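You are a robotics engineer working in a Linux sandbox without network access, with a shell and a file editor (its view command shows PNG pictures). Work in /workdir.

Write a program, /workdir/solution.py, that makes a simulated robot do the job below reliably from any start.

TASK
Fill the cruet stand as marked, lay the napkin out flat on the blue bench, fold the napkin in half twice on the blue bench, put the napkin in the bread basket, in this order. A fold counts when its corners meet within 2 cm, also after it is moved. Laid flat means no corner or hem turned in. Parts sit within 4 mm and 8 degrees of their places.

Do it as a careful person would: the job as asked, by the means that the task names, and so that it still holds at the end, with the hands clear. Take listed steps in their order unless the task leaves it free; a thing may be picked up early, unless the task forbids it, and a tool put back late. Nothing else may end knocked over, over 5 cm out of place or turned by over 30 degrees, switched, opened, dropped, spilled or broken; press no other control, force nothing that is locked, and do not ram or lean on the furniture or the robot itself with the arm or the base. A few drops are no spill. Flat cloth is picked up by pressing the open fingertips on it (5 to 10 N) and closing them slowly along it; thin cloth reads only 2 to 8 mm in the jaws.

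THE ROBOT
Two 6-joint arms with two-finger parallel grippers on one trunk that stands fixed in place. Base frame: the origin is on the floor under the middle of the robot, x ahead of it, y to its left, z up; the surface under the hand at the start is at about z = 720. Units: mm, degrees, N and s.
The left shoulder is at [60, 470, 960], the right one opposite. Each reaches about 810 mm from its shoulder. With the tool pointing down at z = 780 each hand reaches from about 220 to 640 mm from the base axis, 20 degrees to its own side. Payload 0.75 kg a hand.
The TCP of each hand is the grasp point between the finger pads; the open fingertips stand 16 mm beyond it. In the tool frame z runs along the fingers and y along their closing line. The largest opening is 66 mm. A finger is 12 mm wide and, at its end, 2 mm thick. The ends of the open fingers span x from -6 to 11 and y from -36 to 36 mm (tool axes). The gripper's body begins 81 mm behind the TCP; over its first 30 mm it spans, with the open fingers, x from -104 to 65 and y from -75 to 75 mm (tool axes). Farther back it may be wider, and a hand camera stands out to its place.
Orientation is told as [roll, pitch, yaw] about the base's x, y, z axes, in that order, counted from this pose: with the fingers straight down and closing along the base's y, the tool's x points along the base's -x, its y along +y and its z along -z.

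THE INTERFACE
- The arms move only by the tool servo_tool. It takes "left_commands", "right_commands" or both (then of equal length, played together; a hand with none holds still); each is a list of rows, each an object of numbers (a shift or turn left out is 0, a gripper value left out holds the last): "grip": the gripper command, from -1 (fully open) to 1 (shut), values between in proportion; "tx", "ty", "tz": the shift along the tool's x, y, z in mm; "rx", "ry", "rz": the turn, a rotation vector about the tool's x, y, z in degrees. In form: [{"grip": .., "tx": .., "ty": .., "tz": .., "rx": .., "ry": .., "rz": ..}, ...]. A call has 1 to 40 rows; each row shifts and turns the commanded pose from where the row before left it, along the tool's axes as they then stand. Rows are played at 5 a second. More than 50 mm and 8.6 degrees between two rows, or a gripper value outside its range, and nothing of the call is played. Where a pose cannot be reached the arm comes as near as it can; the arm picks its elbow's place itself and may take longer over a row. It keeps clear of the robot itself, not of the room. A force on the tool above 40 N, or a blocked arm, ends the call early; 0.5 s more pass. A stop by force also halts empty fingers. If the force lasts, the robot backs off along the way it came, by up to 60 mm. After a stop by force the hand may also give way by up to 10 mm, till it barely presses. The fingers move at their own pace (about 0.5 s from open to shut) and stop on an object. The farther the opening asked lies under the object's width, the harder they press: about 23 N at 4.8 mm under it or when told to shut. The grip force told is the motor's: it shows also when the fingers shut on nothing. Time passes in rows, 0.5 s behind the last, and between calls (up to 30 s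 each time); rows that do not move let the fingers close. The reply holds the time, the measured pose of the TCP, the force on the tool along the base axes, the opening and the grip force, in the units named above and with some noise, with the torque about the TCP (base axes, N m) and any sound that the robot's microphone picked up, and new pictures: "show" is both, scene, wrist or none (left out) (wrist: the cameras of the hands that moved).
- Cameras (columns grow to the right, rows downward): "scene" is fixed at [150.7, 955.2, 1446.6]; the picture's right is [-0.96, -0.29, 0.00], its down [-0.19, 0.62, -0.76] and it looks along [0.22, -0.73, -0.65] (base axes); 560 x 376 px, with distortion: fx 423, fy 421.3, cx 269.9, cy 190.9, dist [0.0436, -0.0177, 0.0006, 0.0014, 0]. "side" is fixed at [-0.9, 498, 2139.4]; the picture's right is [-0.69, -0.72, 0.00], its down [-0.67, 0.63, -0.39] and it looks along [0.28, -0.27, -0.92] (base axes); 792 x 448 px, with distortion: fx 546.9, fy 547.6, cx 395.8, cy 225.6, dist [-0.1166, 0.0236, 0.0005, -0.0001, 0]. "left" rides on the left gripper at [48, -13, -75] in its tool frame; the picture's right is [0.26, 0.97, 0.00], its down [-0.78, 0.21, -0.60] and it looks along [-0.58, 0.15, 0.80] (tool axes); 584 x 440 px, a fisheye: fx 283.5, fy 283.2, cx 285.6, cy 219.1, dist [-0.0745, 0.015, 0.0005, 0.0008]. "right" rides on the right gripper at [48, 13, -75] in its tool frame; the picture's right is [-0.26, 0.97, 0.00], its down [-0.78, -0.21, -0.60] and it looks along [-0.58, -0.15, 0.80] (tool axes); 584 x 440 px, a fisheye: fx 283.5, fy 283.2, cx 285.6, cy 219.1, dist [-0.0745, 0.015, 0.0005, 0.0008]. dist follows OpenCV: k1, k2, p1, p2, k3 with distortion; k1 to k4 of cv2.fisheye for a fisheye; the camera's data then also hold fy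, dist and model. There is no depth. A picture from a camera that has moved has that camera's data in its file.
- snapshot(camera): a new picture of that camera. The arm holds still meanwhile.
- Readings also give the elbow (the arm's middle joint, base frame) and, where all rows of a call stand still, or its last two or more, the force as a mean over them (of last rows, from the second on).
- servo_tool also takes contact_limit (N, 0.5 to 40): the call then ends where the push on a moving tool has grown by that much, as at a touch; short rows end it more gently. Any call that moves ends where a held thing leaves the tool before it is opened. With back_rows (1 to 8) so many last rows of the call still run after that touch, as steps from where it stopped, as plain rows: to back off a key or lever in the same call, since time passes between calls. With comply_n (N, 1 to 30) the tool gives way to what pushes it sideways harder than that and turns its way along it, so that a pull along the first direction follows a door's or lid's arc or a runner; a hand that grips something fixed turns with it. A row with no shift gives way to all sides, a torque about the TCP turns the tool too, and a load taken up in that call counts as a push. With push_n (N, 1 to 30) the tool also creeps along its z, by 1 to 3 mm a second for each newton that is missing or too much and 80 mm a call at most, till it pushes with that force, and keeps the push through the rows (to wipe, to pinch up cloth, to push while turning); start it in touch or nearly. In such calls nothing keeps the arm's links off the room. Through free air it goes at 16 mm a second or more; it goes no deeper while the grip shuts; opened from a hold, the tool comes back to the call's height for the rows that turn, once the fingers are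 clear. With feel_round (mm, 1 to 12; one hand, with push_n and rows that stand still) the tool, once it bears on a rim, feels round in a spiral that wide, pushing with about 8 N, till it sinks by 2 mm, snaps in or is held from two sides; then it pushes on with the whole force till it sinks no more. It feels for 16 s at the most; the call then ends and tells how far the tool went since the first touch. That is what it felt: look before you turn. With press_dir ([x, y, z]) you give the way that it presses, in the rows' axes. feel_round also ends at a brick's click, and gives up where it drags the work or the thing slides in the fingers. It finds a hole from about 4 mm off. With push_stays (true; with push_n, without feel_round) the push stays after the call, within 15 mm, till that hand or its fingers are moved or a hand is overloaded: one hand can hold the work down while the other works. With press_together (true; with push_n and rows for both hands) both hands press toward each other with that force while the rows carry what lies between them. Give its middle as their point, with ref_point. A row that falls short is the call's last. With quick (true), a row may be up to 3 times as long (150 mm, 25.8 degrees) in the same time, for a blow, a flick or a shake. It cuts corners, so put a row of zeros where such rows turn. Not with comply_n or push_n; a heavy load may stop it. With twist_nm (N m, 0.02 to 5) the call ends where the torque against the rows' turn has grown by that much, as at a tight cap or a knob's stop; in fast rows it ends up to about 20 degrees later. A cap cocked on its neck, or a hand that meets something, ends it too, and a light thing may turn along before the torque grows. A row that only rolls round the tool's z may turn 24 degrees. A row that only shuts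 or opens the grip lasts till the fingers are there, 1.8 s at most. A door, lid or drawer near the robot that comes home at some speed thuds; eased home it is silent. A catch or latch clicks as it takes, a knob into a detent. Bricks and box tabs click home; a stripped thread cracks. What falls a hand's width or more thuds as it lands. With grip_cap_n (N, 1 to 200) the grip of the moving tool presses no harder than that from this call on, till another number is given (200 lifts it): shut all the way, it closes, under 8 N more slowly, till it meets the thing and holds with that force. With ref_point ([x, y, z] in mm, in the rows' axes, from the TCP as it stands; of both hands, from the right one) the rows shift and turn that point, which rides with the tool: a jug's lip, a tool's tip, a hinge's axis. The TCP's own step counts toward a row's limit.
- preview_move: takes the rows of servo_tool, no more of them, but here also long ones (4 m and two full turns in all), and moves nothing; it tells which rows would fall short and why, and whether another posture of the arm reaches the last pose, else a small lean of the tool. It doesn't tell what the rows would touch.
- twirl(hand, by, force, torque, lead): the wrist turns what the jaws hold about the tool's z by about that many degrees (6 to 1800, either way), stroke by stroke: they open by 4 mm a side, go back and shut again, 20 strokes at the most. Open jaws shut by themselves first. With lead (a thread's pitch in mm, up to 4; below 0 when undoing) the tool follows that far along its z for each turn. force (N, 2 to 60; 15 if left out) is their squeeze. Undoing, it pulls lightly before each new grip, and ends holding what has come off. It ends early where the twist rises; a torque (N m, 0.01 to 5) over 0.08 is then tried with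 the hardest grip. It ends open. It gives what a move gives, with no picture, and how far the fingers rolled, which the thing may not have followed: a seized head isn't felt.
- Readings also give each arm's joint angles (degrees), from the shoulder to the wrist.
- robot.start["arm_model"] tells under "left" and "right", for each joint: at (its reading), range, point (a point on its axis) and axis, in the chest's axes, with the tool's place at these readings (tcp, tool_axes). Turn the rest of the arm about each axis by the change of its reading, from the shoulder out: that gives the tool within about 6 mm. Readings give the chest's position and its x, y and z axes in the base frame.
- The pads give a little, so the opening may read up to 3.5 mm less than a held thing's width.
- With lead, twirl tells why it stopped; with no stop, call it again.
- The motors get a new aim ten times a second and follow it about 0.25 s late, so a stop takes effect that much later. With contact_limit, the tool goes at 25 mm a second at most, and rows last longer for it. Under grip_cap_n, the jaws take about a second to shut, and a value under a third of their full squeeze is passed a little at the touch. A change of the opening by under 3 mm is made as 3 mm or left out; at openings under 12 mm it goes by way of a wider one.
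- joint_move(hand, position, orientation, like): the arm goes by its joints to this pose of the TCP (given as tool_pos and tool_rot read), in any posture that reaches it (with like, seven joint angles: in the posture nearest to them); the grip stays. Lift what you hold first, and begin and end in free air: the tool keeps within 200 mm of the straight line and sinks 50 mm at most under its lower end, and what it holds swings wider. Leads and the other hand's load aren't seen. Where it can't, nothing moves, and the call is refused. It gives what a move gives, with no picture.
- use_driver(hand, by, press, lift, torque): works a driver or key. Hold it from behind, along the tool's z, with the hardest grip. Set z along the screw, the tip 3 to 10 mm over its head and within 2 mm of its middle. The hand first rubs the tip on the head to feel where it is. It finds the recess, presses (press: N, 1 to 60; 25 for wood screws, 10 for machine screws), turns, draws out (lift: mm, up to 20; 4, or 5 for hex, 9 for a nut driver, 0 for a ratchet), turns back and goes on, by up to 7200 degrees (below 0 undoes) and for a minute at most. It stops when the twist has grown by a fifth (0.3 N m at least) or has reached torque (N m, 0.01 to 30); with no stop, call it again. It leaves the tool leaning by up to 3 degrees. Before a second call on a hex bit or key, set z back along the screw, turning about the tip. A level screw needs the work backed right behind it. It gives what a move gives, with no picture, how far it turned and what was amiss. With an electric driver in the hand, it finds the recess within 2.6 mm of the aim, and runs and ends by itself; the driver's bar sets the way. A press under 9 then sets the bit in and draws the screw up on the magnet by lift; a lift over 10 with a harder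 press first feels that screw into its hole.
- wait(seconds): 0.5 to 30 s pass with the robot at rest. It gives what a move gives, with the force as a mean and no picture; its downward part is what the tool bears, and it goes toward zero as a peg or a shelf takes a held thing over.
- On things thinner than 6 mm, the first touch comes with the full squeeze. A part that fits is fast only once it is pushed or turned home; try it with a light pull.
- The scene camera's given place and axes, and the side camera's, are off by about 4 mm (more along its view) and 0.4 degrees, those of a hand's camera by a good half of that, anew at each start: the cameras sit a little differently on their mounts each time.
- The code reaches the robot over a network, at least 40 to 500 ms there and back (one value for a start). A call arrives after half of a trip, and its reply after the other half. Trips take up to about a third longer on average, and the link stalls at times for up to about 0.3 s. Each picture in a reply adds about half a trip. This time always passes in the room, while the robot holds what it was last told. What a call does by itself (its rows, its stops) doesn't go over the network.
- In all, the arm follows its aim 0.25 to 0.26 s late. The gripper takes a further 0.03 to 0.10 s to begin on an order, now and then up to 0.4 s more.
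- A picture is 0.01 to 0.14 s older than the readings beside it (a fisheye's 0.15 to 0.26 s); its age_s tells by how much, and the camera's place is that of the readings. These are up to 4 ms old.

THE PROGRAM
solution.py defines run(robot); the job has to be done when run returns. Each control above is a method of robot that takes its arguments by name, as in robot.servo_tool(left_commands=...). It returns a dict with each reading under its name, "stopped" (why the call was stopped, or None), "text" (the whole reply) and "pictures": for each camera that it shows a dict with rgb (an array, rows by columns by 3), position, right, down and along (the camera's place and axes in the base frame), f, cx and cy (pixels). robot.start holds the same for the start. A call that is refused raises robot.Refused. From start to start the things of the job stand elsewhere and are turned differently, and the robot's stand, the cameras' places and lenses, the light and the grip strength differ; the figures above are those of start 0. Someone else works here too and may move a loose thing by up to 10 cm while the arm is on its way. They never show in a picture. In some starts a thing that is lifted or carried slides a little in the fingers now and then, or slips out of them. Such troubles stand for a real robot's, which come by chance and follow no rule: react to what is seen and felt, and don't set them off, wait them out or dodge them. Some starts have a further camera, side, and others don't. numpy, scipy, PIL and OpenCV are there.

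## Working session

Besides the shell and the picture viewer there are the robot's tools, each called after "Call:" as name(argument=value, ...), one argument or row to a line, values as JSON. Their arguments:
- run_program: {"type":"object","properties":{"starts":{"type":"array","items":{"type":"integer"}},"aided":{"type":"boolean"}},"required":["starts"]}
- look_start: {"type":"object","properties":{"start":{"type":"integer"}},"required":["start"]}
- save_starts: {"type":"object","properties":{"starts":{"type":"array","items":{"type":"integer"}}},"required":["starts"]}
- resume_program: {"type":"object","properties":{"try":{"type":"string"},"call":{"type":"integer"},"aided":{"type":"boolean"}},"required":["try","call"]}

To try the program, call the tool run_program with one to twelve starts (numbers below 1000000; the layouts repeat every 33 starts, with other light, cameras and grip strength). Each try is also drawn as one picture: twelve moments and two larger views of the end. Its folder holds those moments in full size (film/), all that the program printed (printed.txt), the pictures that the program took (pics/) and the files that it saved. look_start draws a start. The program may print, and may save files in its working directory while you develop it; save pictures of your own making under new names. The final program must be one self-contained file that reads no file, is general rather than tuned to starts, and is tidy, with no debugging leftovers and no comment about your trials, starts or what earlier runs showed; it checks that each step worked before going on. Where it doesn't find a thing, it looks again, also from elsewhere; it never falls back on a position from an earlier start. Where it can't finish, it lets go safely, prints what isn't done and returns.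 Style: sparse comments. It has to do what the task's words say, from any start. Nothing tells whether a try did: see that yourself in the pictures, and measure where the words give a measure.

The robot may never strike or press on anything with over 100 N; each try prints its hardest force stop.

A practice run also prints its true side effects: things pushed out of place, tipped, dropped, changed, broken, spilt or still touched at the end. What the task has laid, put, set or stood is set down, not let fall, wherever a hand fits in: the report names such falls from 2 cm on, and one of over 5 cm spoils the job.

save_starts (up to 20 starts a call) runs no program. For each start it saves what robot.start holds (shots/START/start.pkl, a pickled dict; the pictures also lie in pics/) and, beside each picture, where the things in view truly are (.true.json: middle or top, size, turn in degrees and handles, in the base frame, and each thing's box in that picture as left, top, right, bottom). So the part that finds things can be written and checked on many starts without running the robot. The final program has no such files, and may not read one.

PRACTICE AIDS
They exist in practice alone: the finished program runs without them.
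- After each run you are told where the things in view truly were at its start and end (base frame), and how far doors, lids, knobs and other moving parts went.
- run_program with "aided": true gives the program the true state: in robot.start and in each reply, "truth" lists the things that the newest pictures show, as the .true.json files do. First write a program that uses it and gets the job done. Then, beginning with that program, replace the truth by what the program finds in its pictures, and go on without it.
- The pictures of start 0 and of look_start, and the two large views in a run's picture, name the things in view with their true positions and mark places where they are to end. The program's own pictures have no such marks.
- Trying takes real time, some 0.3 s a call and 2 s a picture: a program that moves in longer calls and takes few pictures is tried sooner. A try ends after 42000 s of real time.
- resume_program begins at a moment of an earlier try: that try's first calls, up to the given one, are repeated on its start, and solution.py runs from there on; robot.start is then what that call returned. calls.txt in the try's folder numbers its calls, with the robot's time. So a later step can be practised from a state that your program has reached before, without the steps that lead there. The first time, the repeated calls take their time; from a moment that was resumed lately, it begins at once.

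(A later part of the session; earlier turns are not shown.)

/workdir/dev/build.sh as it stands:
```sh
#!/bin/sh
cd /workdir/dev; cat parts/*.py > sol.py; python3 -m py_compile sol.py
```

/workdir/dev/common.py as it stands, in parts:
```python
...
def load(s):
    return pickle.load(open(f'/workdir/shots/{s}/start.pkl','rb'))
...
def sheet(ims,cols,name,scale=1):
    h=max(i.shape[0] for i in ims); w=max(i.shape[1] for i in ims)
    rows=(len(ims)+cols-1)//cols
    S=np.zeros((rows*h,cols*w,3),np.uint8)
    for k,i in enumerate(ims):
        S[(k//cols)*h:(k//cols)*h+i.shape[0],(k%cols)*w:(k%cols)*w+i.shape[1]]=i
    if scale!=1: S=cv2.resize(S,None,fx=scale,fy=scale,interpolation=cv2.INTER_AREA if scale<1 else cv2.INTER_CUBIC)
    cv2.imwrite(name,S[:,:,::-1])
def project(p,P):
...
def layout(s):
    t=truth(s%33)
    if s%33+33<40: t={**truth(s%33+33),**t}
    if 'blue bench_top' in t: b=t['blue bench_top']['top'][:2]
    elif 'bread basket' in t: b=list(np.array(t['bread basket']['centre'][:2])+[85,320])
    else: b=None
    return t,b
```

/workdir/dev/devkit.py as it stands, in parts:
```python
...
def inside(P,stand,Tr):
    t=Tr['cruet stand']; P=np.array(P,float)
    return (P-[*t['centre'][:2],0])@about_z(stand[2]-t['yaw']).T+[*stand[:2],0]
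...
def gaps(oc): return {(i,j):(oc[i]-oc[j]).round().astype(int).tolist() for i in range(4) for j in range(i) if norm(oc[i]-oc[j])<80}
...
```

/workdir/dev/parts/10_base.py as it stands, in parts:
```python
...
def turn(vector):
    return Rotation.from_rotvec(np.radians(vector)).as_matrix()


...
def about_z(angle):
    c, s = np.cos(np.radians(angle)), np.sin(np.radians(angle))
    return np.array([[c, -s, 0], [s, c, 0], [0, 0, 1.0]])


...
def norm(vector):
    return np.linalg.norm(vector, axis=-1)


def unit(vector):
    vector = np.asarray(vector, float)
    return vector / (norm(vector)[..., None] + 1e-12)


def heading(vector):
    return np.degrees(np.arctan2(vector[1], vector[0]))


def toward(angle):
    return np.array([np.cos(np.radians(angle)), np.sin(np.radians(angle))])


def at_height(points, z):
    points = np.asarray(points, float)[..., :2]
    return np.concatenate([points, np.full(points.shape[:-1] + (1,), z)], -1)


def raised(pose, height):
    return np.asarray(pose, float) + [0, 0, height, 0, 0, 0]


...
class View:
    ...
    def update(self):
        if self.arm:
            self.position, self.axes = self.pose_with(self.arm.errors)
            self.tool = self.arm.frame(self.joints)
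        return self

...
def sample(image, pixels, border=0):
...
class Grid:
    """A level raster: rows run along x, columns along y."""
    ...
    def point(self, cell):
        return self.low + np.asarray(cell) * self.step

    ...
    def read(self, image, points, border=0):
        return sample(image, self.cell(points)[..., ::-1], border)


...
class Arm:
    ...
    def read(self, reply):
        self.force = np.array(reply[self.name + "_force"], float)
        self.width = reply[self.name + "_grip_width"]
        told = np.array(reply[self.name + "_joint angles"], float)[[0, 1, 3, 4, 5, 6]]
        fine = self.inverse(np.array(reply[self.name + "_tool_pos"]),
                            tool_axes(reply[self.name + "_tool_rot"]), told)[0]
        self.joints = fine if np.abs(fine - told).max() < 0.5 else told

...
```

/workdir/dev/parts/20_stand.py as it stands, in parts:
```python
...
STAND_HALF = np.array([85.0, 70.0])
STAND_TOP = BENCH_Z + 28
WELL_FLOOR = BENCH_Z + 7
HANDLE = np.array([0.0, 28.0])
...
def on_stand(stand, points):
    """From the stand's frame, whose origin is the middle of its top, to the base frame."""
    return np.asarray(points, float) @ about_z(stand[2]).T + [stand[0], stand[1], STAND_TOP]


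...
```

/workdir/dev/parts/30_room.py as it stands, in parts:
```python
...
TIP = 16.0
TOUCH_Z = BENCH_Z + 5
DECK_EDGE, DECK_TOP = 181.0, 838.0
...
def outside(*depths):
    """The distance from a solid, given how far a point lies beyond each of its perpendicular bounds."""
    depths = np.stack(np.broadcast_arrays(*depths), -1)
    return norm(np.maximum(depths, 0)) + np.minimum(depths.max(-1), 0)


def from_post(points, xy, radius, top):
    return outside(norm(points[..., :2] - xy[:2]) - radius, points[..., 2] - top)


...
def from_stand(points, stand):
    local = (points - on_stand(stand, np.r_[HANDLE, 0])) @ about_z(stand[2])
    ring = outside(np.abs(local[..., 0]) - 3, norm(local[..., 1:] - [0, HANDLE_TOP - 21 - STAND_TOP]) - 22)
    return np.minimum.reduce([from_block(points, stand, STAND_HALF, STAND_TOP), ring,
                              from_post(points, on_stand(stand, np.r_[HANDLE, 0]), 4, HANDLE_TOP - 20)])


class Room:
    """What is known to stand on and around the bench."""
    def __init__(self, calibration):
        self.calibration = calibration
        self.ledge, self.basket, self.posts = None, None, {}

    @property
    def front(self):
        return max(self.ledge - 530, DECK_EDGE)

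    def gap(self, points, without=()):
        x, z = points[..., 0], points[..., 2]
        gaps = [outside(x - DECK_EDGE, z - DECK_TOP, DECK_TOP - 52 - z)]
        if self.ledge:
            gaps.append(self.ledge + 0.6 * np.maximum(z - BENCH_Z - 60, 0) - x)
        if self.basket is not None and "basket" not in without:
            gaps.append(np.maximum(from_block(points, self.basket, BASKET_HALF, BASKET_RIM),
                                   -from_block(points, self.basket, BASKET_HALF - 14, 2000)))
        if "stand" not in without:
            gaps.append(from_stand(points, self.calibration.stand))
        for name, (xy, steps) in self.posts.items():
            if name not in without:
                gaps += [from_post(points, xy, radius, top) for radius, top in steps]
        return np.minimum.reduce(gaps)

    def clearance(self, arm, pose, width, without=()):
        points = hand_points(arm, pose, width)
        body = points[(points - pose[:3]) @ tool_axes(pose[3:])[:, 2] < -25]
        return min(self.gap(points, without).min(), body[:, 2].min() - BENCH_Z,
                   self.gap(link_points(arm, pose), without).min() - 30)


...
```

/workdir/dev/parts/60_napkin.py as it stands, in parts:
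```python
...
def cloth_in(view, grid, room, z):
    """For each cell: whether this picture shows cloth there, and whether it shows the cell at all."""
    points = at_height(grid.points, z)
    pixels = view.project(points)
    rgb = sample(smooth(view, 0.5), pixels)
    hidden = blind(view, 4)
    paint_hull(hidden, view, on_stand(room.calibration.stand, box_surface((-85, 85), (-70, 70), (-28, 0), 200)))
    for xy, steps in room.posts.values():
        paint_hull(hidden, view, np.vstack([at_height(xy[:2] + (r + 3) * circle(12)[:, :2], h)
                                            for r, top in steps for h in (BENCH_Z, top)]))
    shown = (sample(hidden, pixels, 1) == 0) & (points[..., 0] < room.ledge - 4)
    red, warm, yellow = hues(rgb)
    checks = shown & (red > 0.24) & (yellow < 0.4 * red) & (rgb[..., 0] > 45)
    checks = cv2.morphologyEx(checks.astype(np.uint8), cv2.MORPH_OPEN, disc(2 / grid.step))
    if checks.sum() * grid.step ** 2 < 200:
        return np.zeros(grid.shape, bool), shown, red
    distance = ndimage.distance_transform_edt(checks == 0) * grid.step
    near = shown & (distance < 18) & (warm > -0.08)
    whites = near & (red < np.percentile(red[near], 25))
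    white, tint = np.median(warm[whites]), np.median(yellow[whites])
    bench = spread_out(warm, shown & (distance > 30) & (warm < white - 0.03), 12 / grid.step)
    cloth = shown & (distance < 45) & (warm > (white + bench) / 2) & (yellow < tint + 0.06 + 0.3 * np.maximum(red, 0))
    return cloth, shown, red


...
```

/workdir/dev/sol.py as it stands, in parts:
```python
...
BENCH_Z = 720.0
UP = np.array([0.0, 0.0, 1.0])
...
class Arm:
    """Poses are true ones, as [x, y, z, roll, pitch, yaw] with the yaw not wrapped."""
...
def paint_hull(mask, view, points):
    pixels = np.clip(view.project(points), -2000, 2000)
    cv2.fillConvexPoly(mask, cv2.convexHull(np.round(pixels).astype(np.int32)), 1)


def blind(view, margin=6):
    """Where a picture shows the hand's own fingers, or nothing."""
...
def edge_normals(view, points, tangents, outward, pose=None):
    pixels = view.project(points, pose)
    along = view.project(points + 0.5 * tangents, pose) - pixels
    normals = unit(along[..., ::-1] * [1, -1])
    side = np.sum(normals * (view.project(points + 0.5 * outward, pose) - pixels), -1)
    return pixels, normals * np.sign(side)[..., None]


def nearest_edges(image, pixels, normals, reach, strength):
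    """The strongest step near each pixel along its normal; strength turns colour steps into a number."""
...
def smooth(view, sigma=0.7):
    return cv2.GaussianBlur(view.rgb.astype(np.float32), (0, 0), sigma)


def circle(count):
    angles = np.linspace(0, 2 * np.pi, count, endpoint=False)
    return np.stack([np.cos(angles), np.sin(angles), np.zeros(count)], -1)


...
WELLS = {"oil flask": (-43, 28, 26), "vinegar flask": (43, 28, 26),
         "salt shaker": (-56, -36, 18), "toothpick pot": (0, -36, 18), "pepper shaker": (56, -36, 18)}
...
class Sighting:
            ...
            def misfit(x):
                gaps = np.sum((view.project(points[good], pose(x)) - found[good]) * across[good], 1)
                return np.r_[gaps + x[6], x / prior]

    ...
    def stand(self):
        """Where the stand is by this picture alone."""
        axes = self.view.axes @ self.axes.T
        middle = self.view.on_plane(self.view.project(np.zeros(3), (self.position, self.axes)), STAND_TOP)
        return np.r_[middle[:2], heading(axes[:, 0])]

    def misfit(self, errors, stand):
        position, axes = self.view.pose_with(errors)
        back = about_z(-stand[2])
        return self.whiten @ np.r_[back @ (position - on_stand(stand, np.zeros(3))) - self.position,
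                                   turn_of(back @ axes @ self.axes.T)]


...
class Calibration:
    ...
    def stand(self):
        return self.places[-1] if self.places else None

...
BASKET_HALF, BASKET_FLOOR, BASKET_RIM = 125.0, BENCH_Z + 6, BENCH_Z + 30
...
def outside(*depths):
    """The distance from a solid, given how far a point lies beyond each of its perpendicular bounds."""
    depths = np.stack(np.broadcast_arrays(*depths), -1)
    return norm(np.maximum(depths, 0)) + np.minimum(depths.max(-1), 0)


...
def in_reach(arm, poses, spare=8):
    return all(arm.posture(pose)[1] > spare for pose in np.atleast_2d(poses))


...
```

```bash
cd /workdir/dev
cat > f1.py <<'P'
from devkit import *
from common import sheet
SS=[1,2,4,5,7,9,13,15,21,23,26,30]
def data(s):
    d=pickle.load(open('/workdir/runs/053_start%d/log.pkl'%s,'rb'))
    for v in d['V']+d['W']: v.update()
    return d
if __name__=='__main__':
  ims=[]
  for s in SS:
    d=data(s); C=d['C']; Tr=d['T']
    print(s,[p.round(1).tolist() for p in C.places],Tr['cruet stand']['centre'][:2],Tr['cruet stand']['yaw'],''.join(('L' if x.view.arm.side>0 else 'R')+str(k) for x,k in C.sightings),'mis',np.round([norm(x.misfit(x.view.arm.errors,C.places[k])) for x,k in C.sightings]).astype(int))
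    row=[]
    for n in WELLS:
        if n not in Tr: row.append(np.zeros((64,192,3),np.uint8)); continue
        p=inside(Tr[n]['centre'],C.stand,Tr); c=[]
        for v in d['V']:
            px=v.project(p); 
            if 32<px[0]<552 and 32<px[1]<408 and blind(v)[int(px[1]),int(px[0])]==0: c.append((norm(p-v.position),v.rgb[int(px[1])-32:int(px[1])+32,int(px[0])-32:int(px[0])+32]))
        c.sort(key=lambda e:e[0]); print(len(c),end=' '); c=[e[1] for e in c[:3]]+[np.zeros((64,64,3),np.uint8)]*3
        row.append(np.hstack(c[:3]))
    print(); ims.append(np.hstack(row))
  sheet(ims,1,'o.png',1.4)
P
python3 f1.py
```

```text
1 [[275.4, 304.6, -81.8]] [268.0, 304.0] -81.0 L0R0R0R0R0R0R0L0L0L0L0L0L0L0 mis [2 1 1 1 1 1 1 1 1 2 2 1 1 2]
7 7 6 6 5 
2 [[279.9, 426.6, -88.5]] [279.0, 424.0] -88.0 L0R0R0R0R0R0R0L0L0L0L0L0L0L0 mis [2 1 2 1 2 1 2 1 2 1 1 2 1 1]
10 7 6 7 7 
4 [[242.3, 365.2, -85.3]] [238.0, 367.0] -85.0 L0R0R0R0R0R0R0L0L0L0L0L0L0L0 mis [1 1 2 1 2 1 1 1 1 2 1 1 1 1]
5 6 8 5 6 
5 [[337.7, 166.8, -83.5]] [336.0, 167.0] -84.0 L0R0R0R0R0R0R0L0L0L0L0L0L0L0 mis [2 2 1 0 1 1 1 1 2 2 1 1 1 1]
7 6 8 6 7 
7 [[314.2, 334.3, -77.4], [314.2, 333.8, -77.4]] [310.0, 336.0] -77.0 L0R0R0R0R0R0R0L0L1L1L1L1L1L1 mis [124 157   1   1   1   1   2   1   2   1   1   2   1   1]
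7 9 5 6 7 
9 [[256.4, 332.9, -105.5], [221.5, 274.3, -105.3]] [211.0, 273.0] -105.0 L0R0R0R0R0R0R0L0L1L1L1L1L1L1 mis [1 1 2 2 2 1 2 1 1 1 3 1 1 2]
5 7 6 8 5 
13 [[227.1, 304.8, -97.5]] [234.0, 306.0] -98.0 L0R0R0R0R0R0R0L0L0L0L0L0L0L0 mis [2 1 1 1 1 1 2 1 1 1 1 1 1 1]
7 5 4 7 6 
15 [[403.5, 434.3, -83.0]] [408.0, 429.0] -83.0 L0R0R0R0R0R0R0L0L0L0L0L0L0L0 mis [1 1 2 3 1 2 1 1 1 1 1 1 1 0]
6 6 10 8 9 
21 [[291.3, 443.7, -107.9]] [289.0, 441.0] -108.0 L0R0R0R0R0R0R0L0L0L0L0L0L0L0 mis [1 0 1 1 2 1 1 2 2 1 1 2 1 1]
5 8 6 9 8 
23 [[242.1, 257.4, -90.1]] [240.0, 260.0] -90.0 L0R0R0R0R0R0R0L0L0L0L0L0L0L0 mis [2 1 1 1 1 2 1 1 1 1 2 1 1 0]
5 6 6 6 8 
26 [[336.1, 287.6, 92.0]] [336.0, 287.0] 91.0 L0R0R0R0R0R0R0L0L0L0L0L0L0L0 mis [1 1 2 1 1 1 1 1 1 1 1 1 1 1]
6 9 7 8 7 
30 [[274.8, 352.5, -84.0], [274.9, 353.0, -83.9], [274.6, 353.2, -83.9]] [268.0, 353.0] -84.0 L0R0R0R0R0R0R0L0L1L2L2L2L2L2 mis [113 140   1   1   3   1   1   0   1   2   2   1   1   1]
6 6 7 5 10 
```

View /workdir/dev/o.png

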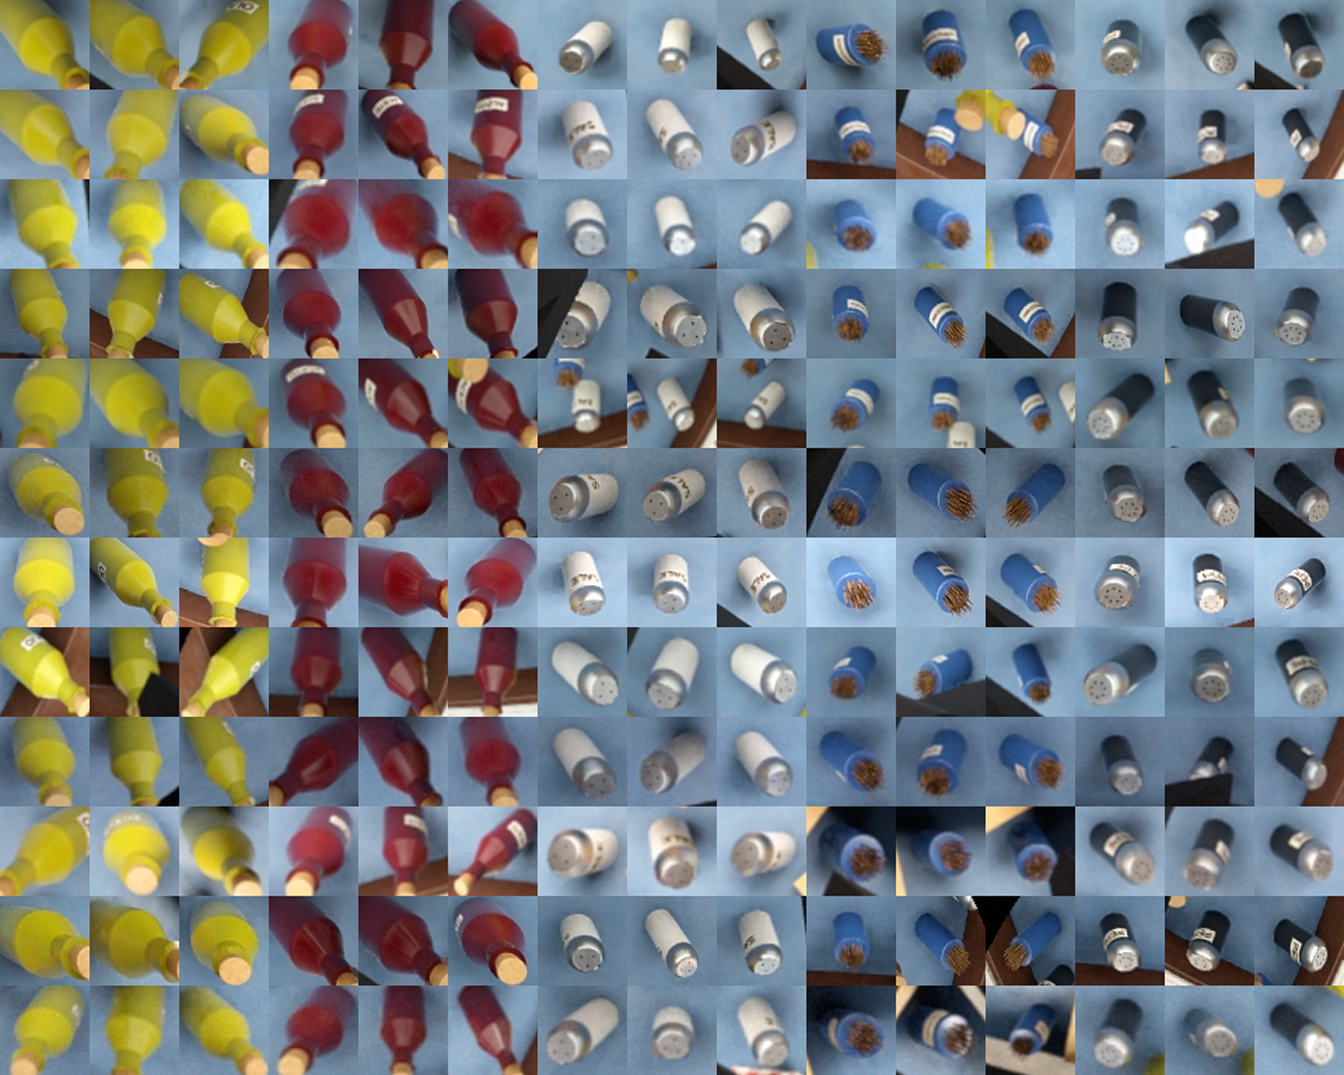

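```bash
cd /workdir/dev; cat > f2.py <<'P'
from f1 import *
np.set_printoptions(precision=2)
def tones(view):
    logs=np.log(smooth(view,0.6)+12)
    grid=Grid((220,-300),(660,620),12); px=view.project(at_height(grid.points,720)).reshape(-1,2)
    vals=sample(logs,px)[sample(blind(view),px,1)==0]
    blue=vals[(vals[:,2]-vals[:,0]>0.2)&(vals[:,1]>4)]
    ref=np.median(blue,0); f=logs-ref
    return np.stack([f[...,0]-f[...,1],f[...,2]-f[...,1],f[...,1]],-1),ref
R={'oil flask':24.5,'vinegar flask':24.5}
H={'oil flask':126,'vinegar flask':126,'toothpick pot':62}
st={}
for s in SS:
    d=data(s); C=d['C']; Tr=d['T']; refs=[]
    for v in d['V']:
        f,ref=tones(v); refs.append(ref); b=blind(v)
        for n in WELLS:
            if n not in Tr: continue
            p=inside(Tr[n]['centre'],C.stand,Tr); r=R.get(n,16.5); to=unit(np.r_[(v.position-p)[:2],0]); side=np.cross(UP,to)
            for key,pts in (('body',[at_height(p+r*(c*to+a*side),720+z) for z in (8,18,28,38) for c,a in((.87,.5),(1,0),(.87,-.5))]),('top',[at_height(p+a*5,720+H.get(n,64)) for a in circle(5)]),('cone',[at_height(p+to*17,720+78)]),('out',[at_height(p+a*(r+7)*side,720+z) for z in (10,35) for a in(1,-1)])):
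                if key=='cone' and r<20: continue
                px=v.project(np.array(pts))
                if sample(b,px,1).max()==0: st.setdefault((n if key!='out' else '',key),[]).append(sample(f,px))
    print(s,np.exp(np.median(refs,0)).round(),np.std(refs,0))
for k,a in sorted(st.items()):
    a=np.vstack(a); print(k,len(a),*[np.percentile(a[:,i],[10,50,90]) for i in range(3)])
P
python3 f2.py
```

```text
1 [147. 174. 193.] [0.05 0.05 0.05]
2 [154. 179. 204.] [0.06 0.05 0.05]
4 [156. 187. 215.] [0.06 0.05 0.05]
5 [134. 159. 182.] [0.05 0.05 0.05]
7 [127. 156. 176.] [0.03 0.03 0.03]
9 [116. 137. 156.] [0.07 0.07 0.07]
13 [169. 197. 223.] [0.05 0.05 0.05]
15 [145. 176. 201.] [0.07 0.06 0.06]
21 [122. 146. 173.] [0.07 0.07 0.07]
23 [167. 189. 211.] [0.03 0.03 0.03]
26 [121. 149. 172.] [0.05 0.05 0.05]
30 [138. 164. 188.] [0.04 0.04 0.04]
('', 'out') 1524 [-0.04 -0.01  0.03] [-0.01  0.01  0.04] [-0.5  -0.2  -0.02]
('oil flask', 'body') 996 [0.14 0.2  0.23] [-1.2  -0.88 -0.37] [-0.38 -0.12  0.02]
('oil flask', 'cone') 83 [0.2  0.23 0.26] [-1.94 -1.47 -0.87] [0.03 0.16 0.26]
('oil flask', 'top') 370 [0.26 0.34 0.4 ] [-0.54 -0.46 -0.38] [0.14 0.21 0.28]
('pepper shaker', 'body') 1080 [-0.04  0.03  0.18] [-0.14  0.01  0.06] [-1.29 -1.03 -0.43]
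('pepper shaker', 'top') 440 [0.17 0.21 0.24] [-0.21 -0.17 -0.13] [-0.3   0.07  0.28]
('salt shaker', 'body') 972 [0.16 0.19 0.22] [-0.21 -0.17 -0.13] [-0.16  0.16  0.3 ]
('salt shaker', 'top') 395 [0.15 0.2  0.23] [-0.2  -0.15 -0.12] [-0.28  0.02  0.3 ]
('toothpick pot', 'body') 972 [-0.33 -0.25  0.22] [-0.2   0.26  0.32] [-0.96 -0.56  0.03]
('toothpick pot', 'top') 420 [0.38 0.5  0.56] [-0.64 -0.49 -0.21] [-1.06 -0.74 -0.44]
('vinegar flask', 'body') 1008 [0.26 0.67 0.96] [-0.04  0.11  0.16] [-1.48 -1.19 -0.49]
('vinegar flask', 'cone') 88 [0.51 0.88 1.45] [-0.17 -0.13  0.01] [-1.59 -0.93 -0.32]
('vinegar flask', 'top') 385 [0.27 0.35 0.4 ] [-0.53 -0.47 -0.38] [0.12 0.21 0.27]
```

```bash
cd /workdir/dev; cat > parts/40_things.py <<'P'


# ---------------------------------------------------------------- seeing the cruets, the ledge and the basket

# Colours are ranges of log(red / green), log(blue / green) and log(green), counted from the bench's colour.
BLUE = ((-0.09, 0.09), (-0.07, 0.1), (-0.9, 0.5))
WOOD = ((0.24, 0.62), (-0.95, -0.28), (-0.7, 0.5))
CORK = ((0.26, 0.45), (-0.62, -0.33), (-0.15, 0.5))
METAL = ((0.12, 0.28), (-0.26, -0.09), (-0.45, 0.6))
FLASK = ((24.5, 72), (20.5, 82), (15.5, 90), (11.5, 126))


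class Cruet:
    """steps: radii and the heights they reach to; wall: how high its outside is a plain cylinder."""

    def __init__(self, name, steps, wall, body, top):
        self.name, self.steps, self.wall, self.body, self.top = name, steps, wall, body, top
        self.radius, self.height = steps[0][0], steps[-1][1]
        self.well = np.r_[WELLS[name][:2], 0]

    def post(self, foot):
        return np.array(foot[:2]), [(radius, foot[2] + top) for radius, top in self.steps]

    def rings(self, more=0):
        """Rings around each step, in its own frame."""
        bottoms = [0] + [top for _, top in self.steps]
        return [np.vstack([(radius + more) * circle(12) + z * UP for z in (bottom - more, top + more)])
                for (radius, top), bottom in zip(self.steps, bottoms)]


CRUETS = [Cruet("oil flask", FLASK, 63, ((0.08, 0.28), (-3, -0.42), (-0.7, 0.5)), CORK),
          Cruet("vinegar flask", FLASK, 63, ((0.4, 3), (-0.2, 0.3), (-2.2, -0.4)), CORK),
          Cruet("toothpick pot", ((16.5, 52), (12, 66)), 50, ((-0.6, -0.13), (0.14, 0.6), (-1.4, 0)),
                ((0.33, 0.65), (-0.75, -0.22), (-1.3, -0.25))),
          Cruet("salt shaker", ((16.5, 64),), 56, METAL, METAL),
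          Cruet("pepper shaker", ((16.5, 64),), 56, ((-0.1, 0.17), (-0.12, 0.12), (-2, -0.7)), METAL)]


def tones(view):
    if not hasattr(view, "tones"):
        logs = np.log(smooth(view, 0.6) + 12)
        pixels = view.project(at_height(Grid((220, -500), (700, 700), 10).points, BENCH_Z))
        values = sample(logs, pixels)[sample(blind(view), pixels, 1) == 0]
        blue = values[(values[:, 2] - values[:, 0] > 0.2) & (values[:, 1] > 4)]
        red, green, blue = np.moveaxis(logs - (np.median(blue, 0) if len(blue) else [4.95, 5.1, 5.25]), -1, 0)
        view.tones = np.stack([red - green, blue - green, green], -1).astype(np.float16)
    return view.tones


def likeness(view, colour):
    low, high = np.float32(colour).T
    values = tones(view).astype(np.float32)
    return np.clip(0.5 + np.minimum(values - low, high - values) / np.float32([0.06, 0.08, 0.25]), 0, 1).min(-1)


def spot(cruet, views, low, high, step=5.0, floor=BENCH_Z, hidden=blind):
    """Where on the bench the pictures best agree with an upright cruet, and how well."""
    grid = Grid(low, high, step)
    feet, radius = at_height(grid.points, floor), cruet.radius
    total, count = np.zeros(grid.shape), np.zeros(grid.shape)
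    for view in views:
        near = unit(at_height(view.position - feet, 0))
        side = np.cross(UP, near)
        body = [feet + radius * (0.8 * near + a * side) + z * cruet.wall * UP for z in (0.15, 0.7) for a in (-0.6, 0.6)]
        around = [feet + (radius + 7) * way + z * UP for way, z in ((side, 25), (-side, 25), (near, 0))]
        top = [feet + 5 * way + (cruet.height - 1) * UP for way in (side, -side)]
        pixels = view.project(np.array(body + around + top))
        shown = sample(hidden(view), pixels, 1).max(0) == 0
        own, cap = sample(likeness(view, cruet.body), pixels[:7]), sample(likeness(view, cruet.top), pixels[7:])
        weight = shown * np.minimum(1, (450 / norm(view.position - feet)) ** 2)
        total += weight * (own[:4].mean(0) - own[4:].mean(0)) * (0.3 + 0.7 * cap.mean(0))
        count += weight
    scores = total / (count + 0.1 * np.sqrt(len(views)))
    cell = np.unravel_index(np.argmax(scores), scores.shape)
    return feet[cell], scores[cell]


def fit_cruet(cruet, views, foot, axis=UP, slack=(6, 6, 0.05, 0.05, 0.05), reaches=(6, 4, 3, 2), lowest=0):
    """Fits a cruet's foot and axis to its outline; also tells what share of that was found."""
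    axes = Rotation.align_vectors([axis], [UP])[0].as_matrix()
    images, masks = [smooth(view, 0.6) for view in views], [blind(view, 3) for view in views]
    heights = np.linspace(lowest + 3, cruet.wall - 3, 14)
    fit, share = np.zeros(5), 0

    def placed(points, x):
        return points @ (axes @ turn([x[3], x[4], 0])).T + foot + x[:3]

    for reach in reaches:
        edges, shown = [], 0
        for view, image, mask in zip(views, images, masks):
            frame = axes @ turn([fit[3], fit[4], 0])
            eye = (view.position - foot - fit[:3]) @ frame
            graze = np.degrees(np.arccos(min(cruet.radius / norm(eye[:2]), 0.9)))
            ways = np.r_[[-graze] * 14, [graze] * 14, np.linspace(-graze, graze, 0 if lowest else 16)]
            normals = at_height(toward(heading(eye) + ways).T, 0)
            points = cruet.radius * normals + np.r_[heights, heights, np.zeros(len(ways) - 28)][:, None] * UP
            upright = points[:, 2:] > 0
            pixels, across = edge_normals(view, placed(points, fit), np.where(upright, UP, np.cross(UP, normals)) @ frame.T,
                                          np.where(upright, normals, normals - UP) @ frame.T)
            found, step = nearest_edges(image, pixels, across, reach, norm)
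            free = sample(mask, pixels, 1) == 0
            good, shown = free & (step > 4), shown + free.sum()
            edges.append((view, points[good], found[good], across[good]))
        if sum(len(edge[1]) for edge in edges) < 12:
            return foot, axis, 0

        def misfit(x):
            return np.concatenate([np.sum((view.project(placed(points, x)) - found) * across, 1)
                                   for view, points, found, across in edges] + [x / slack])

        result = least_squares(misfit, fit, loss="cauchy", f_scale=reach / 4, max_nfev=12)
        fit, share = result.x, (np.abs(result.fun[:-5]) < 1).sum() / max(shown, 24)
    return foot + fit[:3], axes @ turn([fit[3], fit[4], 0])[:, 2], share


def from_above(views, grid, z, colour):
    """How like a colour each cell of a level looks, averaged over the pictures that show it, and their number."""
    total = count = 0
    for view in views:
        pixels = view.project(at_height(grid.points, z))
        shown = sample(blind(view), pixels, 1) == 0
        total, count = total + shown * sample(likeness(view, colour), pixels), count + shown
    return (total / np.maximum(count, 1)).astype(np.float32), count


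def find_ledge(views):
    """Where the blue top ends, as x at y = 0 and its slope along y."""
    grid = Grid((560, -400), (860, 600), 2.0)
    blue, count = from_above(views, grid, BENCH_Z, BLUE)
    best = (0, None)
    for slope, x in itertools.product(np.linspace(-0.04, 0.04, 9), np.arange(600, 830, 2.0)):
        ys = grid.points[0, ::4, 1]
        points = np.stack([x + slope * ys + np.array([[-5], [5]]), [ys, ys]], -1)
        near, far = grid.read(blue, points) * (grid.read(np.float32(count > 0), points).min(0) == 1)
        best = max(best, ((near - far).sum(), (x, slope)), key=lambda entry: entry[0])
    return best[1] if best[0] > 20 else None


def find_basket(views, around):
    """The basket's [x, y, yaw], from its rim."""
    grid = Grid(around - 330, around + 330, 2.0)
    wood, count = from_above(views, grid, BASKET_RIM - 3, WOOD)
    seen, best = np.float32(count > 0), (0.8, None)
    for yaw in np.arange(-44, 45, 2.0):
        local = np.abs((np.stack(np.indices((185, 185)), -1) - 92) * 2.0 @ about_z(yaw)[:2, :2]) - (BASKET_HALF - 40)
        beyond = outside(local[..., 0], local[..., 1]) - 40
        rim, outer = np.float32((beyond < 0) & (beyond > -12)), np.float32((beyond > 0) & (beyond < 12))
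        mean = lambda weight: (cv2.matchTemplate(wood, weight, cv2.TM_CCORR)
                               / np.maximum(cv2.matchTemplate(seen, weight, cv2.TM_CCORR), 0.6 * weight.sum()))
        score = 1.5 * (mean(rim) - mean(outer))
        cell = np.unravel_index(np.argmax(score), score.shape)
        best = max(best, (score[cell], np.r_[grid.point(np.array(cell) + 92), yaw]), key=lambda entry: entry[0])
    return best[1], best[0]
P
./build.sh; cat > f3.py <<'P'
from f1 import *
import time
for s in SS:
    d=data(s); C=d['C']; Tr=d['T']; V=d['V']; out=[]; t0=time.time()
    for c in CRUETS:
        p,sc=spot(c,V,(190,C.stand[1]-400),(790,C.stand[1]+400)); q,ax,sh=fit_cruet(c,[v for v in V if norm(v.position-p)<520],p)
        t=inside(Tr[c.name]['centre'],C.stand,Tr) if c.name in Tr else p*np.nan
        out.append('%s %.2f %3.0f|%4.1f %4.1f %.2f'%(c.name[:3],sc,norm((p-t)[:2]),*(q-t)[:2],sh))
    t1=time.time()
    b=inside(Tr['bread basket']['centre'],C.stand,Tr); l=find_ledge(V[-4:]+d['W']); k,sc=find_basket(d['W'],np.array([380,C.stand[1]-600]))
    print(s,' ; '.join(out),'| ledge',round(l[0]+l[1]*b[1]-b[0]-85),round(np.degrees(l[1]),1),round(C.stand[2]-Tr['cruet stand']['yaw'],1),'basket',None if k is None else (k-[*b[:2],0]).round(),round(sc,2),'t %.1f %.1f'%(t1-t0,time.time()-t1))
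P
python3 f3.py
```

```text
1 oil 0.86   5| 1.4  1.3 0.85 ; vin 0.73   3| 1.2  2.5 0.84 ; too 0.48   1| 0.1  1.2 0.88 ; sal 0.79   3| 2.0  0.5 0.85 ; pep 0.41   6| 1.7 -0.5 0.77 | ledge 278 0.6 -0.8 basket [ 2. -1.  0.] 1.3 t 6.2 1.3
2 oil 0.77   1|-0.1  1.5 0.95 ; vin 0.62   6| 1.9  2.4 0.76 ; too 0.31   5| 2.0  2.8 0.71 ; sal 0.69   3|-0.5  2.6 0.87 ; pep 0.63   3| 2.6 -0.3 0.81 | ledge 283 0.0 -0.5 basket [4. 1. 0.] 1.32 t 6.2 1.3
4 oil 0.75   8| 1.7  3.6 0.87 ; vin 0.35   8| 2.7  0.9 0.61 ; too 0.50   2|-0.4  2.1 0.81 ; sal 0.94   3| 2.6  1.7 0.88 ; pep 0.68   5| 2.5  0.6 0.79 | ledge 279 0.0 -0.3 basket [-0. -1.  0.] 1.07 t 6.2 1.3
5 oil 0.91   2| 3.7 -2.0 0.86 ; vin 0.78   3| 3.5 -0.2 0.86 ; too 0.50   2| 1.4 -3.0 0.86 ; sal 0.64   2| 0.8 -1.9 0.88 ; pep 0.82   5| 2.6 -1.1 0.89 | ledge 272 0.0 0.5 basket [-5.  0.  0.] 1.34 t 6.1 1.3
7 oil 0.81   5|-0.3  1.0 0.92 ; vin 0.53   8| 3.0  0.9 0.57 ; too 0.41   2| 3.5 -0.1 0.76 ; sal 0.83   3| 3.3  1.6 0.93 ; pep 0.59   1| 1.4  0.6 0.80 | ledge 280 0.0 -0.4 basket [1. 0. 0.] 1.33 t 5.8 1.2
9 oil 0.55   1| 0.5  2.9 0.91 ; vin 0.82   4| 2.5  2.6 0.81 ; too 0.88   4| 1.1  2.1 0.84 ; sal 0.81   1| 1.1  0.9 0.83 ; pep 0.77   4| 1.3  1.5 0.80 | ledge 279 0.0 -0.3 basket [ 8. -0.  0.] 0.95 t 6.4 1.5
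13 oil 0.52   2| 1.5 -1.0 0.73 ; vin 0.50   6| 1.2  0.9 0.83 ; too 0.69   3| 0.9 -0.8 0.84 ; sal 0.72   2| 2.3  0.7 0.83 ; pep 0.37   9| 0.1 -2.0 0.80 | ledge 272 0.0 0.5 basket [-3.  1.  0.] 0.98 t 6.8 1.3
15 oil 0.79   7| 3.2  0.7 0.79 ; vin 0.85   4| 2.9 -0.7 0.86 ; too 0.57   2| 2.5 -1.9 0.90 ; sal 0.95   2| 0.5  0.5 0.94 ; pep 0.58   4| 2.2 -0.4 0.79 | ledge 278 0.0 0.0 basket [ 3. -1.  0.] 1.31 t 6.5 1.3
21 oil 0.87   5| 2.3  1.4 0.73 ; vin 0.75   4| 0.9 -0.5 0.79 ; too 0.54   4| 2.0  0.4 0.86 ; sal 0.76   2| 1.1  1.2 0.83 ; pep 0.81   5| 2.9  0.2 0.73 | ledge 276 0.0 0.1 basket [ 1. -1.  0.] 1.32 t 6.3 1.2
23 oil 0.39   4| 0.9 -0.1 0.79 ; vin 0.34   6| 3.2 -1.2 0.75 ; too 0.13   7|-0.7  0.7 0.76 ; sal 0.68   3| 0.2 -0.4 0.88 ; pep 0.39   5| 1.8 -0.0 0.79 | ledge 277 0.0 -0.1 basket [-4.  0.  0.] 1.09 t 6.3 1.3
26 oil 0.34   4| 1.3  0.5 0.87 ; vin 0.80   2| 1.2 -1.8 0.84 ; too 0.48   4| 0.4 -2.0 0.84 ; sal 0.92   5| 1.8 -0.5 0.90 ; pep 0.55   1| 1.8 -2.0 0.83 | ledge 269 -0.6 1.0 basket [-11.  -1.   0.] 1.3 t 6.3 1.4
30 oil 0.83   3| 1.2 -0.8 0.89 ; vin 0.83   3| 2.5 -3.1 0.77 ; too 0.12   3| 0.2 -0.2 0.72 ; sal 0.88   5| 0.5 -0.9 0.85 ; pep 0.69   6| 2.9 -1.8 0.71 | ledge 277 0.0 0.1 basket [-2. -3.  0.] 1.32 t 6.4 1.3
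```

```bash
cd /workdir/dev; cat > f4.py <<'P'
from f1 import *
Z=[]
for s in SS:
    d=data(s); C=d['C']; Tr=d['T']; V=d['V']; out=[]; zs=[]
    for c in CRUETS:
        t=at_height(inside(Tr[c.name]['centre'],C.stand,Tr),720)
        q,ax,sh=fit_cruet(c,[v for v in V if norm(v.position-t)<520],t,slack=(6,6,6,.05,.05)); zs.append(q-t)
        def hid(v):
            m=blind(v)
            for r in c.rings(6): paint_hull(m,v,r+t)
            return m
        p,sc=spot(c,V,(190,C.stand[1]-400),(790,C.stand[1]+400),step=6,hidden=hid); out.append('%s %.2f (%d,%d)'%(c.name[:3],sc,*p[:2]))
    Z.append(zs); print(s,np.array(zs)[:,2],' '.join(out))
print(np.mean(Z,0),np.std(Z,0))
P
python3 f4.py
```

```text
1 [1.6 1.4 0.8 0.5 1.5] oil 0.08 (268,246) vin 0.12 (448,-59) too 0.00 (448,162) sal 0.38 (364,-47) pep 0.21 (196,564)
2 [3.3 3.1 3.8 2.2 1.9] oil 0.12 (280,404) vin 0.09 (706,296) too 0.01 (190,554) sal 0.40 (202,776) pep 0.27 (196,536)
4 [0.4 0.7 2.1 2.4 1. ] oil 0.09 (322,301) vin 0.07 (634,-16) too 0.07 (196,175) sal 0.28 (772,37) pep 0.16 (208,475)
5 [3.6 2.1 2.  2.1 2.6] oil 0.04 (328,108) vin 0.16 (412,-215) too 0.00 (568,264) sal 0.26 (202,366) pep 0.08 (484,-155)
7 [4.2 3.9 2.9 5.1 2.5] oil 0.04 (784,659) vin 0.13 (322,-30) too 0.00 (196,515) sal 0.40 (190,617) pep 0.31 (196,359)
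9 [2.7 1.4 0.9 2.2 1.1] oil 0.02 (214,126) vin 0.10 (694,-35) too 0.01 (202,462) sal 0.33 (778,0) pep 0.13 (208,108)
13 [ 4.8 -0.1  1.1  2.7  1.7] oil 0.15 (250,312) vin 0.06 (316,18) too 0.00 (556,198) sal 0.42 (760,282) pep 0.16 (190,420)
15 [4.  2.  1.8 1.7 2. ] oil 0.08 (388,442) vin 0.10 (448,106) too 0.00 (544,352) sal 0.33 (430,70) pep 0.12 (436,124)
21 [3.1 2.9 1.2 2.3 2.3] oil 0.02 (280,403) vin 0.09 (352,121) too 0.01 (196,205) sal 0.32 (202,817) pep 0.28 (196,517)
23 [3.1 2.4 1.6 2.4 1.6] oil 0.11 (250,211) vin 0.16 (322,-94) too 0.05 (190,415) sal 0.34 (730,133) pep 0.18 (190,565)
26 [2.5 2.1 2.7 2.  2.5] oil 0.01 (370,157) vin 0.13 (700,247) too 0.01 (202,-106) sal 0.26 (766,277) pep 0.29 (196,409)
30 [4.7 2.6 2.6 2.  1.9] oil 0.02 (256,355) vin 0.10 (712,265) too 0.02 (196,529) sal 0.31 (202,721) pep 0.34 (196,187)
[[ 0.5  0.4  3.2]
 [ 1.3  0.3  2. ]
 [ 0.3  0.1  2. ]
 [ 0.5  0.5  2.3]
 [ 1.1 -0.3  1.9]] [[0.8 1.6 1.2]
 [0.8 1.4 1. ]
 [1.  1.4 0.9]
 [0.8 1.5 1. ]
 [0.8 1.2 0.5]]
```

```bash
cd /workdir/dev
python3 - <<'P'
p='parts/20_stand.py'; s=open(p).read()
s=s.replace("STAND_TOP = BENCH_Z + 28\nWELL_FLOOR = BENCH_Z + 7","STAND_TOP = BENCH_Z + 26\nWELL_FLOOR = BENCH_Z + 6"); open(p,'w').write(s)
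p='parts/30_room.py'; s=open(p).read()
s=s.replace("TOUCH_Z = BENCH_Z + 5","TOUCH_Z = BENCH_Z + 3")
s=s.replace('''        self.ledge, self.basket, self.posts = None, None, {}

    @property
    def front(self):
        return max(self.ledge - 530, DECK_EDGE)
''','''        self.ledge, self.basket, self.posts = None, None, {}

    @property
    def front(self):
        return max(self.ledge[0] - 540, DECK_EDGE)

    def before_ledge(self, points):
        return self.ledge[0] + self.ledge[1] * points[..., 1] - points[..., 0]
''')
s=s.replace("gaps.append(self.ledge + 0.6 * np.maximum(z - BENCH_Z - 60, 0) - x)","gaps.append(self.before_ledge(points) - 4 + 0.6 * np.maximum(z - BENCH_Z - 60, 0))")
s=s.replace('''    def gap(self, points, without=()):
        x, z = points[..., 0], points[..., 2]
''','''    def gap(self, points, without=()):
        """How far each point is from the nearest thing, the bench's top aside."""
        x, z = points[..., 0], points[..., 2]
''')
s=s.replace('''        if "stand" not in without:
            gaps.append(from_stand(points, self.calibration.stand))
        for name, (xy, steps) in self.posts.items():
            if name not in without:
                gaps += [from_post(points, xy, radius, top) for radius, top in steps]
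''','''        if "stand" not in without:
            gaps.append(from_stand(points, self.calibration.stand))
        for name, (xy, steps) in self.posts.items():
            if name not in without:
                apart = norm(points[..., :2] - xy)
                gaps += [outside(apart - radius, z - top) for radius, top in steps]
''')
s=s.replace('''    depths = np.stack(np.broadcast_arrays(*depths), -1)
    return norm(np.maximum(depths, 0)) + np.minimum(depths.max(-1), 0)
''','''    return (np.sqrt(sum(np.maximum(depth, 0) ** 2 for depth in depths))
            + np.minimum(functools.reduce(np.maximum, depths), 0))
''')
open(p,'w').write(s)
p='parts/60_napkin.py'; s=open(p).read()
s=s.replace("(points[..., 0] < room.ledge - 4)","(room.before_ledge(points) > 6)"); open(p,'w').write(s)
p='parts/40_things.py'; s=open(p).read()
s=s.replace("((-0.6, -0.13), (0.14, 0.6), (-1.4, 0)),\n                ((0.33, 0.65), (-0.75, -0.22), (-1.3, -0.25)))","((-0.6, -0.11), (0.13, 0.6), (-2.2, 0)),\n                ((0.3, 0.65), (-0.75, -0.18), (-2.2, -0.25)))")
open(p,'w').write(s)
P
cat > f5.py <<'P'
from devkit import *
from common import layout, load
import time,types,sys
st=load(0); L=Arm(st,'left')
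def best(room,c,foot,pitch,h,width,without,rises):
    radial=heading(foot[:2]-L.shoulder[:2]); out=(-99,0)
    for dy in sorted(range(-165,166,15),key=abs):
        pose=np.r_[foot+h*UP,0,pitch,radial+dy]
        if not in_reach(L,[pose,raised(pose,70)],5): continue
        cl=99
        for r in rises:
            cl=min(cl,room.clearance(L,raised(pose,r),width,without))
            if cl<=out[0]: break
        if cl>out[0]: out=(cl,dy)
        if cl>7: break
    return out
for s in range(33):
  t,b=layout(s)
  if b is None or any(c.name not in t for c in CRUETS): print(s,'?'); continue
  for shift in (0,20,40):
    stand=np.r_[t['cruet stand']['centre'][:2],t['cruet stand']['yaw']]+[shift,0,0]
    room=Room(types.SimpleNamespace(stand=stand)); room.ledge=(b[0]+275,0)
    feet={c.name:at_height(t[c.name]['centre'],720) for c in CRUETS}
    room.posts={c.name:c.post(feet[c.name]) for c in CRUETS}; out=[]; worst=99
    for c in CRUETS:
        well=at_height(on_stand(stand,c.well),WELL_FLOOR); h=c.wall-5; res=(-99,)
        own=well[0]-c.radius-DECK_EDGE
        for pitch in (0,-10,-20,10,-30,20,-40,30,-50):
            a=best(room,c,feet[c.name],pitch,h,min(66,2*c.radius+18),(),(0,25,55))
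            if a[0]<=res[0]: continue
            p=best(room,c,well,pitch,h,2*c.radius+8,(c.name,),(0,25,55))
            if min(a[0],p[0])>res[0]: res=(min(a[0],p[0]),pitch,a,p)
            if res[0]>6: break
        room.posts[c.name]=c.post(well); worst=min(worst,res[0],own)
        out.append('%s p%d %.0f/%.0f'%(c.name[:3],res[1],res[2][0],min(own,res[3][0])) if len(res)>1 else 'NONE')
    if worst>5 or shift==40: print(s,'x',stand[0]-shift,'shift',shift,' | '.join(out),'' if worst>5 else '<<<<'); break
P
./build.sh; time python3 f5.py
```

```text
0 x 320.0 shift 0 oil p-30 9/19 | vin p-30 9/8 | too p-20 9/6 | sal p0 9/7 | pep p0 9/11 
1 x 268.0 shift 40 oil p-30 9/19 | vin p-30 9/9 | too p-20 9/6 | sal p-40 9/7 | pep p0 9/11 
2 x 279.0 shift 40 oil p-30 9/10 | vin p-30 9/15 | too p-20 9/6 | sal p0 9/11 | pep p-20 9/10 
3 x 340.0 shift 0 oil p-30 9/11 | vin p-30 9/7 | too p-20 9/6 | sal p0 9/11 | pep p0 9/11 
4 x 238.0 shift 40 oil p-30 9/19 | vin p-30 9/14 | too p0 9/2 | sal p0 9/8 | pep p0 9/7 <<<<
5 x 336.0 shift 0 oil p-30 9/19 | vin p-30 9/12 | too p-50 9/6 | sal p0 9/10 | pep p0 9/11 
6 x 321.0 shift 0 oil p-30 9/13 | vin p-30 9/9 | too p-20 9/6 | sal p0 9/11 | pep p0 9/11 
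7 x 279.0 shift 40 oil p-30 9/19 | vin p-30 9/15 | too p-20 9/6 | sal p-40 9/6 | pep p0 9/11 
8 x 321.0 shift 0 oil p-30 9/14 | vin p-30 9/11 | too p-20 9/6 | sal p0 9/10 | pep p0 9/10 
9 x 246.0 shift 40 oil p-30 9/13 | vin p-30 9/13 | too p0 9/1 | sal p0 9/11 | pep p0 9/7 <<<<
10 x 307.0 shift 0 oil p-30 9/19 | vin p-30 9/12 | too p-20 9/6 | sal p0 9/11 | pep p0 9/9 
11 x 263.0 shift 40 oil p-30 9/12 | vin p-30 9/13 | too p-20 9/2 | sal p-10 9/6 | pep p0 9/11 <<<<
12 x 308.0 shift 0 oil p-30 7/19 | vin p-30 9/15 | too p-20 9/6 | sal p-10 9/8 | pep p0 9/11 
13 x 234.0 shift 40 oil p-30 9/19 | vin p-30 9/7 | too p10 9/4 | sal p0 9/8 | pep p0 9/7 <<<<
14 x 334.0 shift 0 oil p-30 9/8 | vin p-30 9/9 | too p-20 9/6 | sal p0 9/9 | pep p0 9/9 
15 x 408.0 shift 0 oil p-30 9/12 | vin p-30 9/15 | too p-20 9/6 | sal p0 9/11 | pep p0 9/11 
16 x 264.0 shift 40 oil p-30 9/8 | vin p-30 9/10 | too p0 9/2 | sal p0 9/8 | pep p0 9/7 <<<<
17 x 279.0 shift 40 oil p-30 9/19 | vin p-30 9/12 | too p-20 9/6 | sal p-20 9/8 | pep p0 7/11 
18 x 265.0 shift 40 oil p-30 9/19 | vin p-30 9/10 | too p-20 9/5 | sal p0 9/11 | pep p0 9/8 <<<<
19 x 349.0 shift 0 oil p-30 9/14 | vin p-30 9/14 | too p-20 9/6 | sal p-10 9/7 | pep p0 9/11 
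20 x 289.0 shift 40 oil p-30 9/11 | vin p-30 9/19 | too p-20 9/6 | sal p-20 3/9 | pep p0 9/10 <<<<
21 x 289.0 shift 20 oil p-30 9/7 | vin p-30 9/10 | too p-40 9/5 | sal p0 9/11 | pep p0 9/10 
22 x 325.0 shift 0 oil p-30 9/13 | vin p-30 9/13 | too p-20 9/6 | sal p0 9/11 | pep p-20 9/10 
23 x 240.0 shift 40 oil p-30 9/19 | vin p-30 9/9 | too p10 5/4 | sal p0 9/7 | pep p0 9/7 <<<<
24 x 310.0 shift 0 oil p-30 9/14 | vin p-30 9/11 | too p-20 9/6 | sal p0 9/10 | pep p0 9/9 
25 x 235.0 shift 40 oil p-30 9/19 | vin p-30 8/14 | too p10 9/4 | sal p0 9/7 | pep p10 9/4 <<<<
26 x 336.0 shift 0 oil p-30 9/10 | vin p-30 9/19 | too p-20 9/6 | sal p0 9/9 | pep p-10 9/9 
27 x 307.0 shift 0 oil p-30 9/19 | vin p-30 9/14 | too p-20 9/6 | sal p0 9/11 | pep p0 9/11 
28 x 354.0 shift 0 oil p-30 9/9 | vin p-30 9/11 | too p-20 9/6 | sal p0 9/11 | pep p0 9/10 
29 x 267.0 shift 40 oil p-30 9/12 | vin p-30 9/13 | too p-20 7/5 | sal p-10 9/9 | pep p0 9/11 
30 x 278.0 shift 40 oil p-30 9/19 | vin p20 4/9 | too p-20 5/6 | sal p0 7/11 | pep p0 9/7 <<<<
31 x 310.0 shift 0 oil p-30 9/15 | vin p-30 9/10 | too p-20 9/6 | sal p0 9/8 | pep p0 9/8 
32 x 288.0 shift 20 oil p-30 9/19 | vin p-30 9/10 | too p-20 9/6 | sal p0 9/11 | pep p-10 9/10 
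real	0m51.417s
user	0m50.396s
sys	0m0.084s
```

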